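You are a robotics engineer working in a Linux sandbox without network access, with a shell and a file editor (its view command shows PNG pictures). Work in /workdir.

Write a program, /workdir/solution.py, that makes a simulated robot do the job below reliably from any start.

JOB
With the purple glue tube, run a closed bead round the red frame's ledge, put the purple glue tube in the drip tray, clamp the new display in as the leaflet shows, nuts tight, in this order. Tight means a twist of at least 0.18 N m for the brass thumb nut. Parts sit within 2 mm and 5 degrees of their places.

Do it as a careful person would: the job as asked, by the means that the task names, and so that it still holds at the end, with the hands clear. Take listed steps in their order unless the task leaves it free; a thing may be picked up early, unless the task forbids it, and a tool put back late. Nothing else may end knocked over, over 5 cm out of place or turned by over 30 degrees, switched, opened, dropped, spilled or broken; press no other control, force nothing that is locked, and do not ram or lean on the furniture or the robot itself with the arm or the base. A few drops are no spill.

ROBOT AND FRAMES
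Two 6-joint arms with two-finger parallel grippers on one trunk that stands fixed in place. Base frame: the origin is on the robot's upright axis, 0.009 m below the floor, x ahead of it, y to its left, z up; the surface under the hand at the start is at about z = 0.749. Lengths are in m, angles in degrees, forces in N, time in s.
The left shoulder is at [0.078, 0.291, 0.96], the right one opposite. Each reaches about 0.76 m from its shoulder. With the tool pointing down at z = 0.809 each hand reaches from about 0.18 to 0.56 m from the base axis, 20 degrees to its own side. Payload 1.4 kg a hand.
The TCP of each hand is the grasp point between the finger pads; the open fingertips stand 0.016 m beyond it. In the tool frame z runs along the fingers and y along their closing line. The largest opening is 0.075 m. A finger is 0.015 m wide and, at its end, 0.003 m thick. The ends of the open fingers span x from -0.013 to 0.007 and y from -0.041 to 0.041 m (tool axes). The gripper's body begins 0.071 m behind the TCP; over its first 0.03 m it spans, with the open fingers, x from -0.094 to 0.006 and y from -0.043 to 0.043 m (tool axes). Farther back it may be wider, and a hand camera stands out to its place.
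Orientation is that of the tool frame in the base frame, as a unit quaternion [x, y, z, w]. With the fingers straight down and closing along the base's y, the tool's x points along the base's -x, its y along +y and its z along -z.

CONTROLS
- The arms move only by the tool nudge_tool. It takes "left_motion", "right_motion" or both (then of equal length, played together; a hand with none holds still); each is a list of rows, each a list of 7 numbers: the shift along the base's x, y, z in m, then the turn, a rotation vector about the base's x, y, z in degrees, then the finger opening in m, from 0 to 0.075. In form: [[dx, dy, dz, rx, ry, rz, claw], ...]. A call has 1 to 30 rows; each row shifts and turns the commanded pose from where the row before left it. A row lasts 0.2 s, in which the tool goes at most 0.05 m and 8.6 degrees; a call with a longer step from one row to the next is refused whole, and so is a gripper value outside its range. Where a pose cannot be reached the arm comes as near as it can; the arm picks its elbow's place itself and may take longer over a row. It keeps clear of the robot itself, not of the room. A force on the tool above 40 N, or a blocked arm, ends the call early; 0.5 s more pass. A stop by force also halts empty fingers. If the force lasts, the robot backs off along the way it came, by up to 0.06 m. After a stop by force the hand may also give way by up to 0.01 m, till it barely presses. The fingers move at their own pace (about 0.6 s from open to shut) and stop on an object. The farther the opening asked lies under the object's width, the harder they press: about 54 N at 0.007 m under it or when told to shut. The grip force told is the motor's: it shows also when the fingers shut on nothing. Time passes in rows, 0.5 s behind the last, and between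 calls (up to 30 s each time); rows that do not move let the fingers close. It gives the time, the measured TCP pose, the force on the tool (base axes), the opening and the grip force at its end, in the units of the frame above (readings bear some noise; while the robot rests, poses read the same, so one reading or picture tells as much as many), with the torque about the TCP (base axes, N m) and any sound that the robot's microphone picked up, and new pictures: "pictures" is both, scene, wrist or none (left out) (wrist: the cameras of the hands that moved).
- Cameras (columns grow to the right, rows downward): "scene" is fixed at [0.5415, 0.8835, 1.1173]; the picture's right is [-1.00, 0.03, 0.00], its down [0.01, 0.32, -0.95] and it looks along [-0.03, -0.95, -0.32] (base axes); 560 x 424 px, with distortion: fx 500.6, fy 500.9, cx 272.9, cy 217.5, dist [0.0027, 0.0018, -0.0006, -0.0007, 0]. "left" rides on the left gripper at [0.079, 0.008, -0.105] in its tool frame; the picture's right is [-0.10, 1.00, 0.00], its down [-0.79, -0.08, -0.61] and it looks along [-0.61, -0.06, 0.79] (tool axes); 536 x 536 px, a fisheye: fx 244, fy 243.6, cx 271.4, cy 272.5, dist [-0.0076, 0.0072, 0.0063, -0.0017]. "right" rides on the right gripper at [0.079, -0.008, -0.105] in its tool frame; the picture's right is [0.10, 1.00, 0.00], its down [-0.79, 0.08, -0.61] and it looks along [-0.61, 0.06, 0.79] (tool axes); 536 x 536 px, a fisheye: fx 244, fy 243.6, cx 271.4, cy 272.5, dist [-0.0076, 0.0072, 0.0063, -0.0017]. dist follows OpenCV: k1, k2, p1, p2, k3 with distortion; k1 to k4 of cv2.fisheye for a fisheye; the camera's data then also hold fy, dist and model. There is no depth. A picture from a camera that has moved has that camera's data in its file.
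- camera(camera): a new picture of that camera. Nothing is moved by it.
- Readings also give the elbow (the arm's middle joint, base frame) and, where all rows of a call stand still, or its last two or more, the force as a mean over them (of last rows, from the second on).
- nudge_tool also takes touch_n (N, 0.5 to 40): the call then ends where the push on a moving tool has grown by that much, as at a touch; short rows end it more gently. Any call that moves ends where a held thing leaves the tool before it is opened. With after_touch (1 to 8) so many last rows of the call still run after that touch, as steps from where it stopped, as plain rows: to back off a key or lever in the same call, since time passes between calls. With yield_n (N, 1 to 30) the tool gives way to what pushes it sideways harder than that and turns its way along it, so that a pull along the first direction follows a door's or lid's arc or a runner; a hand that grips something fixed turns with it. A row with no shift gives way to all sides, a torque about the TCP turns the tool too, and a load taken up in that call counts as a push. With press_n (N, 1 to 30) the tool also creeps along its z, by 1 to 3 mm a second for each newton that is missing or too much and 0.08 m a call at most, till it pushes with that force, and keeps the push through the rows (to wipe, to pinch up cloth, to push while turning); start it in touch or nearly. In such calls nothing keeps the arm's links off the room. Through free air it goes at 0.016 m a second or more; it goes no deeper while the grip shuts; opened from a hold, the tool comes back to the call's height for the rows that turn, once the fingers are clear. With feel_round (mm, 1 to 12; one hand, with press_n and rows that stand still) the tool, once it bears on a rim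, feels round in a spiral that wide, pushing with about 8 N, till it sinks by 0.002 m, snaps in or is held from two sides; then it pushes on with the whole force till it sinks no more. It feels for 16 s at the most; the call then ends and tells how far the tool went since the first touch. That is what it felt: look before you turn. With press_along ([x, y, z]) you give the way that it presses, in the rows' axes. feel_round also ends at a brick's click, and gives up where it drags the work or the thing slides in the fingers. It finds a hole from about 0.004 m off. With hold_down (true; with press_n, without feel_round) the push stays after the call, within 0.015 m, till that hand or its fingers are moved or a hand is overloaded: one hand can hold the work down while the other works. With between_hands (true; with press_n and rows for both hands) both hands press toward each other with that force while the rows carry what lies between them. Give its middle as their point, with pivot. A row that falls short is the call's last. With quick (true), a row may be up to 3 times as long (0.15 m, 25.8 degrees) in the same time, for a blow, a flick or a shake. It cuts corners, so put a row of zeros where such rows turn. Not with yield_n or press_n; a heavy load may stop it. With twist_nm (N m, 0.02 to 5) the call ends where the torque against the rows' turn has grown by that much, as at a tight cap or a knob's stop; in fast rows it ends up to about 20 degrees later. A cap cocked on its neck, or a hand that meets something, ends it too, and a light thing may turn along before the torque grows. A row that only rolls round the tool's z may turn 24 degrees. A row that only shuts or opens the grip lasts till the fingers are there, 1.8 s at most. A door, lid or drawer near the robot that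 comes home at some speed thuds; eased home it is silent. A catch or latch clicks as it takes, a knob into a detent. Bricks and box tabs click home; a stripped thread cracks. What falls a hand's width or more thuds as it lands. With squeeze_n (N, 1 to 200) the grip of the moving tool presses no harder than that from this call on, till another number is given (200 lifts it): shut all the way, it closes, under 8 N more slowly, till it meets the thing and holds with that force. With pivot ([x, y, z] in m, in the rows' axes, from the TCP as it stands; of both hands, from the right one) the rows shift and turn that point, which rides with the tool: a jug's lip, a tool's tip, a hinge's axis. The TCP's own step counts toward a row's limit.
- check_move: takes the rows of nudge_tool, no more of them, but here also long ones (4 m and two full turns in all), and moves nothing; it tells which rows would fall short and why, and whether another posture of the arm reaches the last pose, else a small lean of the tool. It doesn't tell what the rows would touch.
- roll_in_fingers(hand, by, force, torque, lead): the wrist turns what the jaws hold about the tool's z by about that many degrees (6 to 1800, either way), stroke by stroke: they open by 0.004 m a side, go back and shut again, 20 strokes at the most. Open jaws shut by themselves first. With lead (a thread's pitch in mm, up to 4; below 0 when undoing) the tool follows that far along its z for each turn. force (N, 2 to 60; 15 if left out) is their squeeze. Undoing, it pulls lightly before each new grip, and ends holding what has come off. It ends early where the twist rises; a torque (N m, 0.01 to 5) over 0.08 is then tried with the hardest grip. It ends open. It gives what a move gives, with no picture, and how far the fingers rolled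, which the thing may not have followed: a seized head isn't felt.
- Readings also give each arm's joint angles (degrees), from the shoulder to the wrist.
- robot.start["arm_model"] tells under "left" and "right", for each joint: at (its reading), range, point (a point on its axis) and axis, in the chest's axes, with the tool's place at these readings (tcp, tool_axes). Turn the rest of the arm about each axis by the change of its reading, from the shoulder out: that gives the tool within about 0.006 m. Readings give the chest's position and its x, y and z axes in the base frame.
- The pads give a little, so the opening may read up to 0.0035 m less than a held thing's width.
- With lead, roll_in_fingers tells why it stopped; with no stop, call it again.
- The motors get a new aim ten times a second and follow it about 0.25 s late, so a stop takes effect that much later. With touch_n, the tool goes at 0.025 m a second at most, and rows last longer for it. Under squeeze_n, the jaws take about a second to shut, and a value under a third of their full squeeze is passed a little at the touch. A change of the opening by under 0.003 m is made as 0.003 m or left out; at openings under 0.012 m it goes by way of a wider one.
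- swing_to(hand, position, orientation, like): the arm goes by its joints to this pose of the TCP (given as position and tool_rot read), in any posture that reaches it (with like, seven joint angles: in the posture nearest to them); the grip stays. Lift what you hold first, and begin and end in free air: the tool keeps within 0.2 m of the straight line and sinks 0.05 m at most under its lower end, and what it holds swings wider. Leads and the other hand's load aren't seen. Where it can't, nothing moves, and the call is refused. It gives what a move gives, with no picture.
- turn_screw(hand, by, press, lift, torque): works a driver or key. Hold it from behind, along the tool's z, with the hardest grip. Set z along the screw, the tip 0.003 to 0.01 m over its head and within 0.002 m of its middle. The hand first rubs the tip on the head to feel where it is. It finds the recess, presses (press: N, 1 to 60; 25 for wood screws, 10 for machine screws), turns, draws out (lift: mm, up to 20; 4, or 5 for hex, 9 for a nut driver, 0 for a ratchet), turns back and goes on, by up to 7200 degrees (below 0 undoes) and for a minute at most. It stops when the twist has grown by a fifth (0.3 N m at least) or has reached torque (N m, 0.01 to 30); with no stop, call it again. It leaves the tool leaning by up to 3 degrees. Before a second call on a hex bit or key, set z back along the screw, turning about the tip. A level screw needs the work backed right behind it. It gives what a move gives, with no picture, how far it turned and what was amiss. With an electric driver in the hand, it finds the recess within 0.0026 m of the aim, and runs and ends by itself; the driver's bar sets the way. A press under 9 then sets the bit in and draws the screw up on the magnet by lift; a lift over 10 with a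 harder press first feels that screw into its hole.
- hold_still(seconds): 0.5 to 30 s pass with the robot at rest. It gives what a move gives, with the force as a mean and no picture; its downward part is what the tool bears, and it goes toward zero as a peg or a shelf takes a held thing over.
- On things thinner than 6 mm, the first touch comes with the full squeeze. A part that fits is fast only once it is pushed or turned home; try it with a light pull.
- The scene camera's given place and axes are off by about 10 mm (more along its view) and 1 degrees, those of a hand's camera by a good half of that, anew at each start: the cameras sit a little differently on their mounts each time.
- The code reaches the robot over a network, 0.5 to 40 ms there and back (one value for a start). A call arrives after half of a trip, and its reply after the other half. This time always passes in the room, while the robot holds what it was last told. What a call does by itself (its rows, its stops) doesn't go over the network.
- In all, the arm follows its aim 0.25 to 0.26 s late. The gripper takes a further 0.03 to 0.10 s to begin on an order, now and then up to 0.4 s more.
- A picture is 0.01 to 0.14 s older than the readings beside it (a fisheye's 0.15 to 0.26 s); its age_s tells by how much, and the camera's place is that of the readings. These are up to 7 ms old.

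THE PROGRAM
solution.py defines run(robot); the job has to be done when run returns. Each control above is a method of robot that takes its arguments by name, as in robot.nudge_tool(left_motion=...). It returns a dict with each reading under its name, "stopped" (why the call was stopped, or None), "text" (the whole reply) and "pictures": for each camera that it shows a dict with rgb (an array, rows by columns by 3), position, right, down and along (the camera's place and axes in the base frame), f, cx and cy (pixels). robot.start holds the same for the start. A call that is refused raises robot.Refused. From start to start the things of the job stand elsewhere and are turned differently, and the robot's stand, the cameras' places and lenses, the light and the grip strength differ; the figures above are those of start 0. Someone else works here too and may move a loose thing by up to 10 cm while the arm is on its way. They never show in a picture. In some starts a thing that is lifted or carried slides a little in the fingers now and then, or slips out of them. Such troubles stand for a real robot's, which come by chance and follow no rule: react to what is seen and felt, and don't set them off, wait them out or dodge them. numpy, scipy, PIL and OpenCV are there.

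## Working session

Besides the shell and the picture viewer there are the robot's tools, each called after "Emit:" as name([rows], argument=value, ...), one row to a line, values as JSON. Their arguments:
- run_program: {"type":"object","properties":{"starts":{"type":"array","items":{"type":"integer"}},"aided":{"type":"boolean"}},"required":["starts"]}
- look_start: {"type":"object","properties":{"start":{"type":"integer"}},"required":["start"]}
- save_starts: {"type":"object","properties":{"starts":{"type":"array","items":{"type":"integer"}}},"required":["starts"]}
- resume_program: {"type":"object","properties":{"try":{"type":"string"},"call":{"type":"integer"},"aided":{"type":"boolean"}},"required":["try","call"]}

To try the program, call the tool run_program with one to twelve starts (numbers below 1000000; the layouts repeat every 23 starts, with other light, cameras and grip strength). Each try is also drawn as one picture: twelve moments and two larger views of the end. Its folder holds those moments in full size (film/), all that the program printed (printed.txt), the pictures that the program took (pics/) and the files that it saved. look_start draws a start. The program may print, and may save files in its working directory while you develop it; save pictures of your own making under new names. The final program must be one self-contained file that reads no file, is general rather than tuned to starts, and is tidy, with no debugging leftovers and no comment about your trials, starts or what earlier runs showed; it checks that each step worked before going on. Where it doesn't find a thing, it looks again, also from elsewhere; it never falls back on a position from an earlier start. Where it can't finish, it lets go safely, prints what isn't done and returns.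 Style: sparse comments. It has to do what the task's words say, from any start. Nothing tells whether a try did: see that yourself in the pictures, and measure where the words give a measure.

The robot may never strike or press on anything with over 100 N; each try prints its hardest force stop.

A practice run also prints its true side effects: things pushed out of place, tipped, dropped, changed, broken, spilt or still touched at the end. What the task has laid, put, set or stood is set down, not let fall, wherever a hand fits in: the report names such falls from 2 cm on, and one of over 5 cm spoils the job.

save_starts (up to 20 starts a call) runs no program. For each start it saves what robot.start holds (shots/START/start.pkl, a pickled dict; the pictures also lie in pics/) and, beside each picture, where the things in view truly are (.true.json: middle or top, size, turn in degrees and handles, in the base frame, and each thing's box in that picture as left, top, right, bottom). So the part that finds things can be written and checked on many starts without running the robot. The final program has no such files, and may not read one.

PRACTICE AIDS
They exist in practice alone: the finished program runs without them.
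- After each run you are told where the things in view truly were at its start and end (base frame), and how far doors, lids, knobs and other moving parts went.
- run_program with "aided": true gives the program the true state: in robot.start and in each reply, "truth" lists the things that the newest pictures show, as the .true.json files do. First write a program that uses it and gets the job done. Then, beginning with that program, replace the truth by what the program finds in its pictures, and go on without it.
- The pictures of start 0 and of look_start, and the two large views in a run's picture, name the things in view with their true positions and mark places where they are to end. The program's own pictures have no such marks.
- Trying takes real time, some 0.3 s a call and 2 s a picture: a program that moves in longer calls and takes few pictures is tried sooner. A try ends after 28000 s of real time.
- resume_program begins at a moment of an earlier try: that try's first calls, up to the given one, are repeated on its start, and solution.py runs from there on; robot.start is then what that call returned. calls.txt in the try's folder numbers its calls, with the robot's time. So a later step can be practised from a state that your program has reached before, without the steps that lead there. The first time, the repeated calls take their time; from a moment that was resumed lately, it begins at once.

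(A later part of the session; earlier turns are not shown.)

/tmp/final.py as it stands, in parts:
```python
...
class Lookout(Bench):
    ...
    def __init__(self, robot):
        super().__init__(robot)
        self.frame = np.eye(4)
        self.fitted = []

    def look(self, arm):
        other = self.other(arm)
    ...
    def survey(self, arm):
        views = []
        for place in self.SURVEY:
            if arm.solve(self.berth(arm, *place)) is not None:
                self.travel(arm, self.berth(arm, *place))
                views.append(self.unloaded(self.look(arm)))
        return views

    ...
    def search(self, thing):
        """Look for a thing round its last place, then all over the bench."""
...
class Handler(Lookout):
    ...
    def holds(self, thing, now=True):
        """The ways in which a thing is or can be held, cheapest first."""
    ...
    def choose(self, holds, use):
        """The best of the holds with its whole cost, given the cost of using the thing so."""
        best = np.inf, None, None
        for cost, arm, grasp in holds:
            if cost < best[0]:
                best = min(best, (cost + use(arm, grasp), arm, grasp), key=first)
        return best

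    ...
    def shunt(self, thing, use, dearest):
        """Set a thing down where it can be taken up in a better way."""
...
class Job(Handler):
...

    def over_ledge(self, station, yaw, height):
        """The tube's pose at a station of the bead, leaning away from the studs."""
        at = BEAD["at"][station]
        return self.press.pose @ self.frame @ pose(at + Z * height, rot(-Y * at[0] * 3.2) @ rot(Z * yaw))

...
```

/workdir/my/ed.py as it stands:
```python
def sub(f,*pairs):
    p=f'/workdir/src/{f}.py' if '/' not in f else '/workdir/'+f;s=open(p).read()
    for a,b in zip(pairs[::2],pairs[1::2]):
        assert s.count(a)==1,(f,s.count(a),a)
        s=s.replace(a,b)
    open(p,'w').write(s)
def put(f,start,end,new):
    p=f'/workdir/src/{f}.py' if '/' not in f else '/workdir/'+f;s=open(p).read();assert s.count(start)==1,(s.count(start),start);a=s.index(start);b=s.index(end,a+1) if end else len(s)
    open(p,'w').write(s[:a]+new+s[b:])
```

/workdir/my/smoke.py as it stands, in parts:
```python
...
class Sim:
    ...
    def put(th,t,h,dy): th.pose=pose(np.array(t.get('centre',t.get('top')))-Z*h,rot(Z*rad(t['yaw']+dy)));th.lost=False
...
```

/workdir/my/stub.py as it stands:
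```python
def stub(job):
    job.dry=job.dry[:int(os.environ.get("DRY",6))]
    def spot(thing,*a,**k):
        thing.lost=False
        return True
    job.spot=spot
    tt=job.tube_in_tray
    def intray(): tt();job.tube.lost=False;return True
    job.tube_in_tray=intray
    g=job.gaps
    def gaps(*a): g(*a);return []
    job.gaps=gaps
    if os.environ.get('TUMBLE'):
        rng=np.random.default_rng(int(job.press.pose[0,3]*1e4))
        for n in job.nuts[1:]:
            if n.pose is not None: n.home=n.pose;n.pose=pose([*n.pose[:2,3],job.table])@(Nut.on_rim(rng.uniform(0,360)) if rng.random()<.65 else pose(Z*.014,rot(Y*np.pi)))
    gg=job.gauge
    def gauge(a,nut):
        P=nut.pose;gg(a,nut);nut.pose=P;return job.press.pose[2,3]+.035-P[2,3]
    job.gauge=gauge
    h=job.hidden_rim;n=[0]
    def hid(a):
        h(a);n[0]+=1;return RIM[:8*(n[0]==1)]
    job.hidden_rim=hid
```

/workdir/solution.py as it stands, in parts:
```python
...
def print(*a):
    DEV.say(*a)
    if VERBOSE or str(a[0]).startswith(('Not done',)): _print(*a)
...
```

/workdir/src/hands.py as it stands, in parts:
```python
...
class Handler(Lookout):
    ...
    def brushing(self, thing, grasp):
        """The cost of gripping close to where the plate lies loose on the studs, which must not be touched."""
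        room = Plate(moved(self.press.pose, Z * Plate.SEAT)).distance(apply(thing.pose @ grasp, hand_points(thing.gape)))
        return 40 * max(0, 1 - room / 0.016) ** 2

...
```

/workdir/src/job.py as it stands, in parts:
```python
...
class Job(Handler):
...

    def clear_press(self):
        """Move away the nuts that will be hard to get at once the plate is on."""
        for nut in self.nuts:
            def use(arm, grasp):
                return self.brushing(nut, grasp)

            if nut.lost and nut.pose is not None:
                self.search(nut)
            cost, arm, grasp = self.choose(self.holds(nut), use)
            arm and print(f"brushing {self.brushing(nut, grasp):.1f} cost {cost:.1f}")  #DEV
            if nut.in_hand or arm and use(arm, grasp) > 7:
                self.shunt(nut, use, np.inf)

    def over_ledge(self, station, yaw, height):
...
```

```bash
cd /workdir && python my/final.py && cat src/{kin,cam,fit,grip}.py | grep -v '#DEV'
```

```text
unused []
 in showing {'T'}
 in clear_press {'cost'}
 in use {'arm'}
lines 2307 longest 150 False
import contextlib
import copy
import functools
import itertools
import math
import operator

import cv2
import numpy as np
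from scipy import ndimage
from scipy.optimize import least_squares, linear_sum_assignment
from scipy.spatial import ConvexHull
from scipy.spatial.distance import cdist
from scipy.spatial.transform import Rotation

rad, deg, norm = np.radians, np.degrees, np.linalg.norm
first, counted = operator.itemgetter(0), operator.attrgetter("count")
X, Y, Z = np.eye(3)
MM = 1e-3


# ---------------------------------------------------------------- geometry

def rot(vector):
    return cv2.Rodrigues(np.asarray(vector, float))[0]


def rotvec(matrix):
    return Rotation.from_matrix(matrix[:3, :3]).as_rotvec()


def pose(position=(0, 0, 0), axes=None):
    T = np.eye(4)
    T[:3, 3] = position
    if axes is not None:
        T[:3, :3] = axes
    return T


def inv(T):
    return pose(-T[:3, :3].T @ T[:3, 3], T[:3, :3].T)


def apply(T, points):
    return np.asarray(points, float) @ T[:3, :3].T + T[:3, 3]


def unit(v):
    v = np.asarray(v, float)
    return v / norm(v, axis=-1, keepdims=True)


def metric(spread):
    return np.r_[np.multiply(spread[:3], MM), rad(spread[3:])]


def wrap(angle, period=2 * np.pi):
    return (angle + period / 2) % period - period / 2


# -------------------------------------------------------------- kinematics

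class Chain:
    """Closed-form kinematics of one arm: yaw, three pitches, wrist yaw, roll."""

    SHOULDER, UPPER, FORE, FORE_UP, WRIST, HAND, CRANK = 0.02, 0.264, 0.245, 0.06, 0.074, 0.1662, 0.044
    TOOL = np.array([[0.0, 0, 1], [0, 1, 0], [-1, 0, 0]])
    LOW = rad([-140, -80, -72, -86, -86, -116])
    HIGH = rad([140, 112, 80, 86, 86, 116])

    def __init__(self, side, start):
        self.side = side
        self.sign = np.array([-1, 1, 1, 1, 1, -1] if side == "left" else [1, 1, 1, 1, -1, 1])
        points = start["arm_model"][side]["point"]
        self.foot = np.array([*points[0][:2], points[1][2]]) + start["chest position"]

    def joints(self, reply):
        told = np.delete(reply[self.side + "_joint angles"], 2) - [0, 0, 90, 0, 90, 0]
        return rad(told) * self.sign

    def links(self, q):
        R = rot(Z * q[0])
        shoulder = self.foot + R[:, 0] * self.SHOULDER
        R = R @ rot(Y * q[1])
        elbow = shoulder + R[:, 2] * self.UPPER
        R = R @ rot(Y * q[2])
        crook = elbow + R[:, 2] * self.FORE_UP
        wrist = crook + R[:, 0] * self.FORE
        R = R @ rot(Y * q[3])
        knuckle = wrist + R[:, 0] * self.WRIST
        motor = knuckle + R[:, 2] * 0.06
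        R = R @ rot(Z * q[4]) @ rot(X * q[5])
        return [shoulder, elbow, crook, wrist, motor, knuckle], pose(knuckle + R @ [self.HAND, 0, -self.CRANK], R @ self.TOOL)

    def forward(self, q):
        return self.links(q)[1]

    def inverse(self, T):
        w = T[:3, 3] - self.HAND * T[:3, 2] - self.CRANK * T[:3, 0] - self.foot
        yaw = math.atan2(w[1], w[0])
        M = rot(-Z * yaw) @ T[:3, :3] @ self.TOOL.T
        pitch = math.atan2(-M[2, 0], M[0, 0])
        r = math.hypot(w[0], w[1]) - self.SHOULDER - self.WRIST * math.cos(pitch)
        h = w[2] + self.WRIST * math.sin(pitch)
        fore = math.hypot(self.FORE, self.FORE_UP)
        c = (r * r + h * h - self.UPPER ** 2 - fore ** 2) / (2 * self.UPPER * fore)
        if abs(c) > 1:
            return None
        bend = math.acos(c)
        lift = math.atan2(r, h) - math.atan2(fore * math.sin(bend), self.UPPER + fore * c)
        elbow = bend - math.atan2(self.FORE, self.FORE_UP)
        return np.array([yaw, lift, elbow, pitch - lift - elbow,
                         math.asin(np.clip(M[1, 0], -1, 1)), math.atan2(-M[1, 2], M[1, 1])])


# ----------------------------------------------------------------- cameras

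class View:
    """One picture with its lens and the camera's pose."""

    def __init__(self, picture):
        self.rgb = np.asarray(picture["rgb"], np.float32)
        axes = np.array([picture["right"], picture["down"], picture["along"]], float).T
        self.pose = pose(picture["position"], rot(rotvec(axes)))
        self.focal = np.array([picture["f"], picture.get("fy", picture["f"])])
        self.centre = np.array([picture["cx"], picture["cy"]])
        self.dist = np.asarray(picture.get("dist", np.zeros(5)), float)
        self.fisheye = picture.get("model") == "fisheye"
        h, w = self.rgb.shape[:2]
        self.usable = np.zeros((h, w), np.uint8)
        self.usable[2:-2, 2:-2] = 1
        if self.fisheye:
            rows, cols = np.mgrid[:h, :w]
            self.usable[np.hypot(cols - self.centre[0], rows - self.centre[1]) > w / 2 - 3] = 0

    def _bend(self, t):
        k = self.dist
        if self.fisheye:
            return 1 + t ** 2 * (k[0] + t ** 2 * (k[1] + t ** 2 * (k[2] + t ** 2 * k[3])))
        return 1 + t ** 2 * (k[0] + t ** 2 * k[1])

    def project(self, p):
        p = np.asarray(p, float)
        r = np.hypot(p[..., 0], p[..., 1]) + 1e-12
        t = np.minimum(np.arctan2(r, p[..., 2]), 1.4)
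        if not self.fisheye:
            t = np.tan(t)
        return p[..., :2] * (t * self._bend(t) / r)[..., None] * self.focal + self.centre

    def pixel(self, points):
        return self.project(apply(inv(self.pose), points))

    def ray(self, pixels):
        m = (np.asarray(pixels, float) - self.centre) / self.focal
        t = r = norm(m, axis=-1, keepdims=True) + 1e-12
        for _ in range(4):
            t = r / self._bend(t)
        if not self.fisheye:
            t = np.arctan(t)
        return np.concatenate([m / r * np.sin(t), np.cos(t)], -1)

    def sample(self, image, pixels, how=cv2.INTER_LINEAR):
        uv = np.asarray(pixels, np.float32)
        flat = uv.reshape(-1, uv.shape[-2], 2)
        return cv2.remap(image, flat, None, how).reshape(uv.shape[:-1] + image.shape[2:])

    def sees(self, pixels):
        return self.sample(self.usable, pixels, cv2.INTER_NEAREST) > 0

    def within(self, T):
        """The same view, placed in the frame T."""
        view = copy.copy(self)
        view.pose = inv(T) @ self.pose
        return view

    def without(self, T, solids):
        """The same view less the pixels that convex solids at pose T cover."""
        view = copy.copy(self)
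        view.usable = self.usable.copy()
        for solid in solids:
            points = apply(inv(self.pose) @ T, ((solid[:, None] + solid) / 2).reshape(-1, 3))
            points = points[points[:, 2] > 0]
            if len(points) > 2:
                hull = cv2.convexHull(np.round(self.project(points)).astype(np.int32))
                cv2.fillConvexPoly(view.usable, hull, 0)
                cv2.polylines(view.usable, [hull], True, 0, 4)
        return view


# ------------------------------------------------------------ edge fitting

LIGHT = np.array([0.33, 0.34, 0.33])
GREEN = np.array([-0.6, 1.0, -0.4])
RED = np.array([1.0, -0.6, -0.4])
STEP, RIDGE, EITHER = range(3)
EDGE = np.dtype([("at", float, 3), ("along", float, 3), ("out", float, 3),
                 ("tint", float, 3), ("kind", int), ("drop", float)])


def strand(points, out, tint, kind=STEP, drop=0.0, spacing=0.002):
    """Edge samples along a polyline; tint is the colour that grows toward out.

    Where the wall under the edge faces the camera, the outline lies lower by drop."""
    points = np.asarray(points, float)
    legs = np.diff(points, axis=0)
    marks = np.r_[0, np.cumsum(norm(legs, axis=1))]
    count = max(1, round(marks[-1] / spacing))
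    stations = (np.arange(count) + 0.5) * marks[-1] / count
    leg = np.searchsorted(marks, stations) - 1
    edges = np.zeros(count, EDGE)
    edges["along"] = unit(legs[leg])
    edges["at"] = points[leg] + edges["along"] * (stations - marks[leg])[:, None]
    edges["out"] = np.cross(edges["along"], Z) if out is None else out
    edges["tint"], edges["kind"], edges["drop"] = tint, kind, drop
    return edges


def loop(points, tint, **style):
    return strand([*points, points[0]], None, tint, **style)


def rounded(half_x, half_y, z=0.0, radius=0.0, centre=(0, 0)):
    points = []
    for k, (sx, sy) in enumerate([(1, 1), (-1, 1), (-1, -1), (1, -1)]):
        for a in (k + np.linspace(0, 1, 5 if radius else 1)) * np.pi / 2:
            points.append([centre[0] + sx * (half_x - radius) + radius * math.cos(a),
                           centre[1] + sy * (half_y - radius) + radius * math.sin(a), z])
    return np.array(points)


def circle(radius, z=0.0, centre=(0, 0), count=32):
    a = np.arange(count) * 2 * np.pi / count
    return np.c_[centre[0] + radius * np.cos(a), centre[1] + radius * np.sin(a), np.full(count, z)]


def outline(solid, eye, tint, **style):
    """Edge samples along the silhouette of a convex solid, seen from eye."""
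    ahead = unit(solid.mean(0) - eye)
    right = unit(np.cross(ahead, [0.01, 0.02, 1]))
    rays = solid - eye
    flat = np.c_[rays @ right, rays @ np.cross(ahead, right)] / (rays @ ahead)[:, None]
    hull = solid[cv2.convexHull(flat.astype(np.float32), returnPoints=False).ravel()]
    edges = loop(hull, tint, **style)
    edges["out"] = unit(np.cross(edges["along"], edges["at"] - eye))
    return edges


def toward(edges, eye, least=0.25):
    return edges[(unit((eye - edges["at"]) * [1, 1, 0]) * edges["out"]).sum(1) > least]


class Match:
    """Where the edges of a model at pose T (in the camera's frame) show in a picture."""

    def __init__(self, view, T, edges, reach, least=1.2):
        eye = inv(T)[:3, 3]
        if callable(edges):
            edges = edges(eye)
        facing = ((eye - edges["at"]) * edges["out"]).sum(1) > 0
        points = edges["at"] - np.outer(edges["drop"] * facing, Z)
        uv = view.project(apply(T, points))
        along = unit(view.project(apply(T, points + 1e-4 * edges["along"])) - uv + 1e-12)
        normal = along[:, ::-1] * [1, -1]
        outward = view.project(apply(T, points + 1e-4 * edges["out"])) - uv
        normal *= np.where((normal * outward).sum(1) < 0, -1, 1)[:, None]
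        offsets = np.arange(-reach - 3, reach + 3.1, 0.5)
        scan = uv[:, None] + normal[:, None] * offsets[:, None]
        colour = sum(view.sample(view.rgb, scan + k * along[:, None]) for k in (-1.2, 0, 1.2)) / 3
        profile = (colour * edges["tint"][:, None]).sum(2)
        slope = 2 * ndimage.gaussian_filter1d(profile, 1.6, order=1, mode="nearest")
        crest = -4 * ndimage.gaussian_filter1d(profile - profile.mean(1, keepdims=True), 2.4, order=2, mode="nearest")
        change = 1.2 * norm(ndimage.gaussian_filter1d(colour, 1.6, axis=1, order=1, mode="nearest"), axis=2)
        response = np.choose(edges["kind"][:, None], [slope, crest, change])
        before, middle, after = response[:, :-2], response[:, 1:-1], response[:, 2:]
        peak = (middle >= before) & (middle > after) & (middle > least) & (abs(offsets[1:-1]) <= reach)
        peak &= view.sees(scan[:, 1:-1])
        score = np.where(peak, np.sqrt(abs(middle)) * np.exp(-0.5 * (offsets[1:-1] / reach) ** 2), 0)
        pick = np.arange(len(edges)), score.argmax(1)
        shift = 0.25 * (before[pick] - after[pick]) / np.minimum(before[pick] - 2 * middle[pick] + after[pick], -1e-6)
        self.view = view
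        self.visible = view.sees(uv)
        self.found = self.visible & (score[pick] > 0)
        self.points, self.normal = points[self.found], normal[self.found]
        self.pixels = (uv + normal * (offsets[1:-1][pick[1]] + shift)[:, None])[self.found]
        self.weight = np.minimum(1, middle[pick][self.found] / (3 * least))

    def errors(self, T):
        return ((self.view.project(apply(T, self.points)) - self.pixels) * self.normal).sum(1)


class Fit:
    """Pose of a model fitted to edges in one or more views.

    spread holds the prior's sigmas: three shifts (mm) and three turns (degrees) in the model's axes."""

    NOISE = 0.8

    def __init__(self, views, edges, guess, spread, reaches=(6, 3, 2), prior=None):
        prior = guess if prior is None else prior
        scale = metric(spread)
        offset = inv(prior) @ guess
        x = np.r_[offset[:3, 3], rotvec(offset)] / scale
        eyes = [inv(view.pose) for view in views]

        def placed(x):
            return prior @ pose(x[:3] * scale[:3], rot(x[3:] * scale[3:]))

        def errors(x):
            T = placed(x)
            return np.concatenate([m.errors(eye @ T) for m, eye in zip(self.matches, eyes)])

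        for reach in reaches:
            self.matches = [Match(view, eye @ placed(x), edges, reach) for view, eye in zip(views, eyes)]
            trust = np.concatenate([m.weight for m in self.matches]) / self.NOISE ** 2
            for width in (1.0, 0.5, 0.3, 0.2):
                e = errors(x)
                J = np.stack([(errors(x + 1e-3 * d) - e) / 1e-3 for d in np.eye(6)], 1)
                w = trust / (1 + (e / (width * reach + 0.2)) ** 2) ** 2
                H = J.T @ (J * w[:, None]) + np.eye(6)
                x = x - np.linalg.solve(H, J.T @ (w * e) + x)
        e = errors(x)
        self.pose = placed(x)
        self.cover = np.linalg.inv(H) * np.outer(scale, scale)
        self.count = int((abs(e) < 0.9).sum())
        self.support = self.count / max(1, sum(m.visible.sum() for m in self.matches))


def shifted(edges, T):
    edges = edges.copy()
    edges["at"] = apply(T, edges["at"])
    for name in ("along", "out"):
        edges[name] = edges[name] @ T[:3, :3].T
    return edges


# ------------------------------------------------------------- the gripper

OPEN = 0.075
FINGER_BACK = np.array([[6.2, 1.3, 16], [6.2, 2.9, 13.05], [6.25, 7.5, -12.5], [6.4, 10.7, -20.55], [6.45, 22.35, -48.3]]) * MM
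FINGER_PAD = np.array([[-5.35, 0.1, 14.4], [-17.5, 0.05, 0.2], [-35.3, 1.3, -19.2]]) * MM
PLAIN_ROOT = np.array([[6.25, 25.25, -54.6], [6.3, 25.2, -62.7], [-24.2, 24.55, -63.1]]) * MM
RACK_ROOT = np.array([[5.8, 23.75, -52.7], [5.4, 24.15, -70.6], [-25.4, 26.2, -69.3]]) * MM
RACK = np.array([[7.1, -10, -64.9], [7.1, -27, -64.9]]) * MM
MOTOR = np.array([[-35.55, 27.3, -100], [-35.55, 27.3, -125]]) * MM


def gripper_edges(side, opening):
    rack = 1 if side == "left" else -1
    parts = [strand((RACK + Y * opening / 2) * [1, rack, 1], Z, LIGHT)]
    for s in (1, -1):
        root = RACK_ROOT if s == rack else PLAIN_ROOT
        for line, out in ((FINGER_BACK, Y), (root, Y), (FINGER_PAD, -Y)):
            parts.append(strand((line + Y * opening / 2) * [1, s, 1], s * out, LIGHT))
        parts.append(strand(MOTOR * [1, s, 1], s * Y, LIGHT))
    return np.concatenate(parts)


def box(xs, ys, zs):
    return np.array([[x, y, z] for x in xs for y in ys for z in zs], float)


def gripper_solids(opening, tips=(1, -1)):
    solids = [box((-0.085, 0.004), (-0.042, 0.042), (-0.072, -0.088)),
              box((-0.07, -0.012), (-0.04, 0.04), (-0.085, -0.098)),
              np.r_[circle(0.03, -0.09, (-0.044, 0), 8), circle(0.03, -0.22, (-0.044, 0), 8)]]
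    tip = np.r_[FINGER_BACK[:3], FINGER_PAD[:2], [[0.006, 0, 0.016], [0.006, 0, -0.013]]]
    root = np.r_[FINGER_BACK[2:], FINGER_PAD[1:], box((-0.085, 0.006), (0.003, 0.025), (-0.055, -0.07))]
    solids += [(part + Y * opening / 2) * [1, s, 1] for part, sides in ((tip, tips), (root, (1, -1))) for s in sides]
    return solids + [box((0, 0.007), (-0.04, 0.04), (-0.065, -0.075))]


def find_mount(view, side, tool, opening):
    """The hand camera's true pose in the tool frame, from the outline of the fingers."""
    told = inv(tool) @ view.pose
    edges = gripper_edges(side, opening)
    edges["at"] -= told[:3, 3]
    view.pose = pose(axes=told[:3, :3])
    shifts = [np.zeros(3), *(0.008 * np.eye(3)), *(-0.008 * np.eye(3))]
    best = max((Fit([view], edges, pose(shift), (5, 5, 6, 0.4, 0.4, 0.4), (16, 8, 4, 2), np.eye(4)) for shift in shifts), key=counted)
    return pose(told[:3, 3]) @ inv(best.pose) @ view.pose
```

```bash
cd /workdir && cat src/{press,tube,parts,scan}.py | grep -v '#DEV'
```

```text
# --------------------------------------------------------------- the press

LEDGE_Z = 0.00593
TABLE_Z = -0.012
STUDS = np.array([[x, y, 0.035] for x, y in ((0.05, 0.066), (-0.05, -0.066), (0.05, -0.066), (-0.05, 0.066))])
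PIN = np.r_[circle(2.95, -32, count=16), circle(2.95, -1, count=16), circle(2.1, 0, count=16)] * MM


def patch(xs, ys):
    return box(xs, ys, [LEDGE_Z / MM])[[3, 1, 0, 2]] * MM


BASE_EDGES = np.concatenate([
    loop(rounded(65.63, 111.45) * MM, np.array([-0.5, 0.65, -0.5]), drop=0.0009, spacing=0.0035),
    strand(np.array([[8.74, 87.74, 0], [0, 98.04, 0], [-8.74, 87.74, 0]]) * MM, None, -RED, spacing=0.0026)])
RIM = loop(rounded(35.07, 77.89, 6.83, 7.94) * MM, RED, kind=RIDGE, spacing=0.0035)
FRAME_EDGES = np.concatenate([
    RIM,
    loop(patch((-28.84, 28.8), (-56.83, -9.15)), LIGHT, spacing=0.0026),
    strand(patch((14.14, 27.55), (-70.21, -57.34))[[1, 2, 3, 0]], None, LIGHT, spacing=0.003),
    strand(patch((-28.5, -10.58), (3.6, 31.47))[[2, 3, 0, 1]], None, LIGHT, spacing=0.0026)])
PRESS_EDGES = np.concatenate([BASE_EDGES, FRAME_EDGES])


def stud_edges(eye, stud):
    shank, tip = (outline(PIN + stud, eye, LIGHT, kind=EITHER, spacing=spacing) for spacing in (0.002, 0.0006))
    return np.concatenate([shank[shank["at"][:, 2] > 0.005], tip[tip["at"][:, 2] > 0.025]])


# ---------------------------------------------------------------- the tube

def ovals(*rows):
    return np.concatenate([circle(1, z) * [a, b, 1] for z, a, b in rows]) * MM


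TUBE_RING = (47.84, 14.37, 13.27)
TUBE_NOZZLE = ovals((5.3, 1.4, 1.4), (14.37, 2.86, 2.86))
TUBE_SHOULDER = ovals((22.46, 11.0, 11.0), (24.17, 13.07, 12.91), TUBE_RING)
TUBE_WAIST = ovals(TUBE_RING, (78.4, 17.7, 10.95))
TUBE_BODY = ovals(TUBE_RING, (79.1, 17.4, 10.67), (117, 20.73, 5.58), (143.3, 22.84, 0.73))
TUBE_CRIMP = ovals((143.3, 22.84, 0.73), (153, 22.84, 0.73))
TUBE_LABEL = np.array([[x, 0, z] for x in range(-15, 16, 3) for z in range(54, 140, 4)]) * MM
TUBE_SOLIDS = [ovals((0, 1, 1), (22, 4, 4)), TUBE_SHOULDER, TUBE_BODY, TUBE_CRIMP]


def tube_edges(eye):
    nozzle = outline(TUBE_NOZZLE, eye, LIGHT, spacing=0.001)
    shoulder = outline(TUBE_SHOULDER, eye, LIGHT, spacing=0.0015)
    waist = outline(TUBE_WAIST, eye, GREEN)
    beside = abs(shoulder["at"] @ unit(np.cross(Z, eye))) > 0.0045
    return np.concatenate([nozzle[nozzle["at"][:, 2] < 0.0125], shoulder[beside & (shoulder["at"][:, 2] < 0.045)],
                           waist[abs(waist["at"][:, 2] - 0.063) < 0.013],
                           toward(loop(ovals(TUBE_RING), LIGHT, kind=RIDGE, spacing=0.0015), eye, 0.4)])


def tube_outline(eye):
    body, crimp = (outline(solid, eye, LIGHT, kind=EITHER, spacing=0.003) for solid in (TUBE_BODY, TUBE_CRIMP))
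    band = strand([[-0.02, 0, 0.1454], [0.02, 0, 0.1454]], Z, LIGHT, spacing=0.003)
    return np.concatenate([body[abs(body["at"][:, 2] - 0.0995) < 0.0435], crimp[crimp["at"][:, 2] > 0.1435],
                           band[abs(unit(eye - band["at"])[:, 1]) > 0.3]])


# --------------------------------------------------------------- the parts

def drum(*rows, centre=(0, 0)):
    return np.concatenate([circle(radius, z, centre) for z, radius in rows]) * MM


ORANGE = np.array([0.8, -0.3, -0.5])
BRASS = np.array([0.9, -0.1, -0.8])
DISPLAY_SOLID = np.r_[rounded(34, 76.5, 0, 8), rounded(34, 76.5, 3, 8)] * MM
DISPLAY_EDGES = np.concatenate([
    loop(rounded(33.86, 76.43, 3, 7.94) * MM, (1, 0, 0), drop=0.0025, spacing=0.003),
    loop(np.array([[11, 57.86, 3], [0, 70.56, 3], [-11, 57.86, 3]]) * MM, -RED)])
PAD_SOLID = box((-28, 28), (-72, 72), (0, 8)) * MM
SHEET = box((-62, 62), (-84, 84), (0, 8)) * MM
SHEET_SIDES = [box(xs, ys, (0, 8)) * MM for s in (1, -1) for xs, ys in (((60 * s, 63 * s), (-84, 84)), ((-62, 62), (82 * s, 85 * s)))]
KNOB = drum((17.6, 12.1), (19.6, 14.8), (32.4, 14.8), (34.4, 13))
SHEET_EDGES = np.concatenate([loop(rounded(61.9, 83.8, 8) * MM, LIGHT, kind=EITHER, drop=0.0075, spacing=0.003),
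                              *(loop(circle(0.00386, 0.008, stud), LIGHT, kind=EITHER) for stud in STUDS)])
NUT_SOLID = drum((3.7, 12.2), (4.7, 12.55), (13, 12.55), (14, 12.25))
NUT_HUB = drum((0.2, 7.9), (3.7, 7.9))
NUT_FACES = [np.concatenate([loop(circle(0.01235, rim), -BRASS, spacing=0.0015), loop(circle(0.0029, hole), BRASS, spacing=0.001)])
             for rim, hole in ((0.004, 0), (0.0137, 0.014))]


def pad_edges(eye, half_width):
    shape, top = (loop(rounded(half_width, 71.83, 8) * MM, -ORANGE, drop=drop, spacing=0.003) for drop in (0.0075, 0))
    return np.concatenate([shape, top[((eye - top["at"]) * top["out"]).sum(1) > 0.25 * abs(eye[2])]])


def plate_edges(eye):
    return np.concatenate([SHEET_EDGES, outline(KNOB, eye, LIGHT)])


def nut_edges(eye):
    steep = unit(eye - 0.009 * Z)[2]
    wall, hub = outline(NUT_SOLID, eye, -BRASS), outline(NUT_HUB, eye, -BRASS, spacing=0.001)
    behind = (wall["at"][:, 2] - 0.009) * np.sign(steep) < 0.003
    head = np.concatenate([NUT_FACES[int(steep > 0)], wall[behind & (abs(steep) < 0.85)]])
    if abs(steep) > 0.5:
        return head
    beside = (abs(head["at"] @ unit(np.cross(Z, eye))) > 0.006) | (head["at"][:, 2] > 0.005)
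    return np.concatenate([head[beside], hub[hub["at"][:, 2] < 0.001]])


TRAY_EDGES = loop(rounded(109.8, 42.3, 17, 12) * MM, np.array([-0.7, 0.85, -0.5]), spacing=0.005)
STAND_FOOT = drum((0, 35), (4, 35))
STAND_CUP = drum((5, 19.5), (62, 19.5))


def stand_edges(eye):
    cup = outline(STAND_CUP, eye, GREEN, spacing=0.003)
    return np.concatenate([outline(STAND_FOOT, eye, GREEN, spacing=0.003), cup[abs(cup["at"][:, 2] - 0.045) < 0.016],
                           loop(circle(0.017, 0.062), LIGHT, spacing=0.003)])


# ----------------------------------------------------- searching the bench

CELL = 0.003
BENCH = np.stack(np.meshgrid(np.arange(0.14, 0.86, CELL), np.arange(-0.7, 0.64, CELL), [0.0], indexing="ij"), -1)[:, :, 0]


def around(point, reach):
    inside = abs(BENCH - np.clip(point, BENCH[0, 0], BENCH[-1, -1])) < reach
    return BENCH[np.ix_(inside[:, 0, 0], inside[0, :, 1])]


def sharpness(view, points):
    rays = view.pose[:3, 3] - points
    return np.maximum(rays[..., 2], 0.02) / norm(rays, axis=-1) ** 3


def slopes(views, points):
    """Colour gradient over a level grid, blended from all views."""
    total, weights = 0, 1e-3
    for view in views:
        uv = view.pixel(points)
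        colour = view.sample(view.rgb, uv)
        weight = (cv2.erode(view.sees(uv).astype(np.uint8), None) * sharpness(view, points) ** 2).astype(np.float32)
        total += np.stack([cv2.Sobel(colour, -1, 0, 1), cv2.Sobel(colour, -1, 1, 0)]) * weight[..., None]
        weights += weight[..., None]
    return total / weights / 8


def scan(views, edges, ground, yaws, count):
    """The poses on a level grid where a model's edges show best."""
    edges = edges(Z) if callable(edges) else edges
    edges = edges[edges["kind"] != RIDGE]
    edges = edges[::max(1, len(edges) // 70)]
    rows, cols, rim = *ground.shape[:2], 60

    @functools.cache
    def field(level):
        return slopes(views, ground + Z * level * 0.008)

    @functools.cache
    def response(level, tint, either, sector):
        down, right = field(level) if either else field(level) @ np.float32(tint)[:, None]
        c, s = math.cos(sector * np.pi / 12), math.sin(sector * np.pi / 12)
        across, along = down * c + right * s, norm(right * c - down * s, axis=2)
        across = norm(across, axis=2) if either else across[..., 0]
        return np.pad(cv2.dilate(np.maximum(across - along, 0) / (abs(across) + 1.5), None), rim)

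    scores = np.zeros((len(yaws), rows, cols), np.float32)
    for score, yaw in zip(scores, yaws):
        for edge in shifted(edges, pose(axes=rot(Z * yaw))):
            i, j = np.round(edge["at"][:2] / CELL).astype(int) + rim
            sector = round(math.atan2(edge["out"][1], edge["out"][0]) * 12 / np.pi) % 24
            score += response(round(edge["at"][2] / 0.008), tuple(edge["tint"]), edge["kind"] == EITHER, sector)[i:i + rows, j:j + cols]
        score[:] = cv2.blur(score, (3, 3))
    seeds = []
    for _ in range(count):
        k, i, j = np.unravel_index(scores.argmax(), scores.shape)
        seeds.append(pose(ground[i, j], rot(Z * yaws[k])))
        scores[abs(wrap(yaws - yaws[k])) < rad(25), max(i - 5, 0):i + 6, max(j - 5, 0):j + 6] = 0
    return seeds


def nearest(views, T, size, count=6):
    """The views that show most of a thing at T, and largest."""
    points = apply(T, circle(size, 0.01, count=8))
    worth = [(view.sees(view.pixel(points)) * sharpness(view, points) ** 0.5).sum() for view in views]
    return [views[k] for k in np.argsort(worth)[:-count - 1:-1]]


def tones(views, points):
    """The logarithm of the points' colour in each view that shows them."""
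    pixels = [view.pixel(points) for view in views]
    return np.ma.stack([np.ma.array(np.log(view.sample(view.rgb, uv) + 25), mask=np.dstack([~view.sees(uv)] * 3))
                        for view, uv in zip(views, pixels)])


def purpleness(views, points):
    """The share of the views in which each point looks purple."""
    colour = tones(views, points)
    return (colour[..., ::2].min(-1) - colour[..., 1] > 0.11).mean(0).filled(0)


def purple_patches(views, points):
    """Poses of the purple patches of about the tube's size, with y along them."""
    purple = purpleness(views, points) > 0.55
    labels, count = ndimage.label(ndimage.binary_dilation(purple, iterations=4))
    for label in range(count):
        patch = points[purple & (labels == label + 1)]
        middle, size, turn = cv2.minAreaRect(patch[:, :2].astype(np.float32))
        if len(patch) > 15 and 0.045 < max(size) < 0.11:
            yield pose([*middle, patch[0, 2]], rot(Z * rad(turn + 90 * (size[0] > size[1]))))


class Ground:
    """Where the green mat lies bare, and where unknown things stand up from it."""

    GRID = BENCH[::3, ::3]

    def __init__(self, views, table):
        flat = tones(views, self.GRID + Z * table)
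        cast = np.ma.median(flat - np.ma.median(flat, 0), (1, 2), keepdims=True)
        ground = np.ma.median(flat - cast, 0)
        mat = ndimage.binary_opening((ground[..., 1] - ground[..., ::2].max(2) > 0.08).filled(False))
        green = np.ma.median(ground[mat], 0)
        self.bare = ((ground - green).std(2) < 0.05).filled(False)
        self.dull = (ground.std(2) < 0.15).filled(False) & ~self.bare
        mat = cv2.fillConvexPoly(mat.astype(np.uint8), cv2.convexHull(np.argwhere(mat.T)), 1)
        mat = ndimage.binary_erosion(mat, iterations=6, border_value=1)
        posts = []
        for height in (0.03, 0.045, 0.06):
            layer = tones(views, self.GRID + Z * (table + height)) - cast
            usual = np.ma.median(layer, 0)
            alike = (((layer - usual).std(3) < 0.09).mean(0) > 0.7) & (layer.count(0)[..., 0] >= 3)
            vivid = ((usual - green).std(2) > 0.11) & (usual.std(2) > 0.15)
            posts.append(self.GRID[mat & (alike & vivid).filled(False)] + Z * (table + height))
        self.posts = np.concatenate(posts)
        self.dull &= mat

    def cells(self, points):
        return tuple(np.clip(np.round((points - self.GRID[0, 0])[..., :2] / (3 * CELL)), 0, np.subtract(self.bare.shape, 1)).astype(int).T)

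    def free(self, beside=None):
        """How far each cell is from anything but the mat, or the flat sheet under a given point."""
        sheets, _ = ndimage.label(self.dull)
        clear = self.bare if beside is None else self.bare | self.dull & (sheets == sheets[self.cells(beside)])
        return ndimage.distance_transform_edt(ndimage.binary_closing(clear)) * 3 * CELL
```

```bash
cd /workdir && python - <<'E'
import sys; sys.path.insert(0,'my')
from ed import *
put('job','    def clear_press(self):','    def over_ledge','''    def clear_press(self):
        """Move away the nuts that will be hard to get at once the plate is on."""
        for nut in (nut for nut in self.nuts if nut.pose is not None):
            def use(_, grasp):
                return self.brushing(nut, grasp)

            if nut.lost:
                self.search(nut)
            _, arm, grasp = self.choose(self.holds(nut), use)
            if nut.in_hand or arm and use(arm, grasp) > 7:
                self.shunt(nut, use, np.inf)

''')
sub('look','''        views = []
        for place in self.SURVEY:
''','''        """Pictures of the whole bench, from somewhat different places each time."""
        views, swerve = [], self.surveys // 2 % 3 * np.array([-8, 0.02, 4])
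        self.surveys += 1
        for place in self.SURVEY + swerve:
''','''        self.fitted = []
''','''        self.fitted = []
        self.surveys = 0
''')
sub('kin','import contextlib\n','''"""Glues a new display into the red frame and clamps it in the press.

Things are found by fitting their edges in the hand cameras' pictures. The press is the landmark
that both arms are calibrated on, and while one hand works, the other one's camera watches it.
"""

import contextlib
''')
E
python my/final.py; DRY=4 python my/smoke.py 11 15 2>&1 | tail -3; grep -n "survey\|take_stock" my/smoke.py | cut -c1-200
```

```text
unused []
 in showing {'T'}
lines 2316 longest 150 False
11 5 102 135 219 277 353 464 634 695 862 921 1087 1150 1317 1371 1382 cpu 58
15 50 156 186 273 328 408 475 667 732 896 961 1130 1192 1360 1430 1437 cpu 54
```

```bash
cd /workdir && wc -l solution.py && python -c "import ast;ast.parse(open('solution.py').read());print('ok')" && head -40 solution.py && ls
```

```text
2316 solution.py
ok
"""Glues a new display into the red frame and clamps it in the press.

Things are found by fitting their edges in the hand cameras' pictures. The press is the landmark
that both arms are calibrated on, and while one hand works, the other one's camera watches it.
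"""

import contextlib
import copy
import functools
import itertools
import math
import operator

import cv2
import numpy as np
from scipy import ndimage
from scipy.optimize import least_squares, linear_sum_assignment
from scipy.spatial import ConvexHull
from scipy.spatial.distance import cdist
from scipy.spatial.transform import Rotation

rad, deg, norm = np.radians, np.degrees, np.linalg.norm
first, counted = operator.itemgetter(0), operator.attrgetter("count")
X, Y, Z = np.eye(3)
MM = 1e-3


# ---------------------------------------------------------------- geometry

def rot(vector):
    return cv2.Rodrigues(np.asarray(vector, float))[0]


def rotvec(matrix):
    return Rotation.from_matrix(matrix[:3, :3]).as_rotvec()


def pose(position=(0, 0, 0), axes=None):
    T = np.eye(4)
    T[:3, 3] = position
my
old
pics
runs
shots
solution.py
src
start0
```

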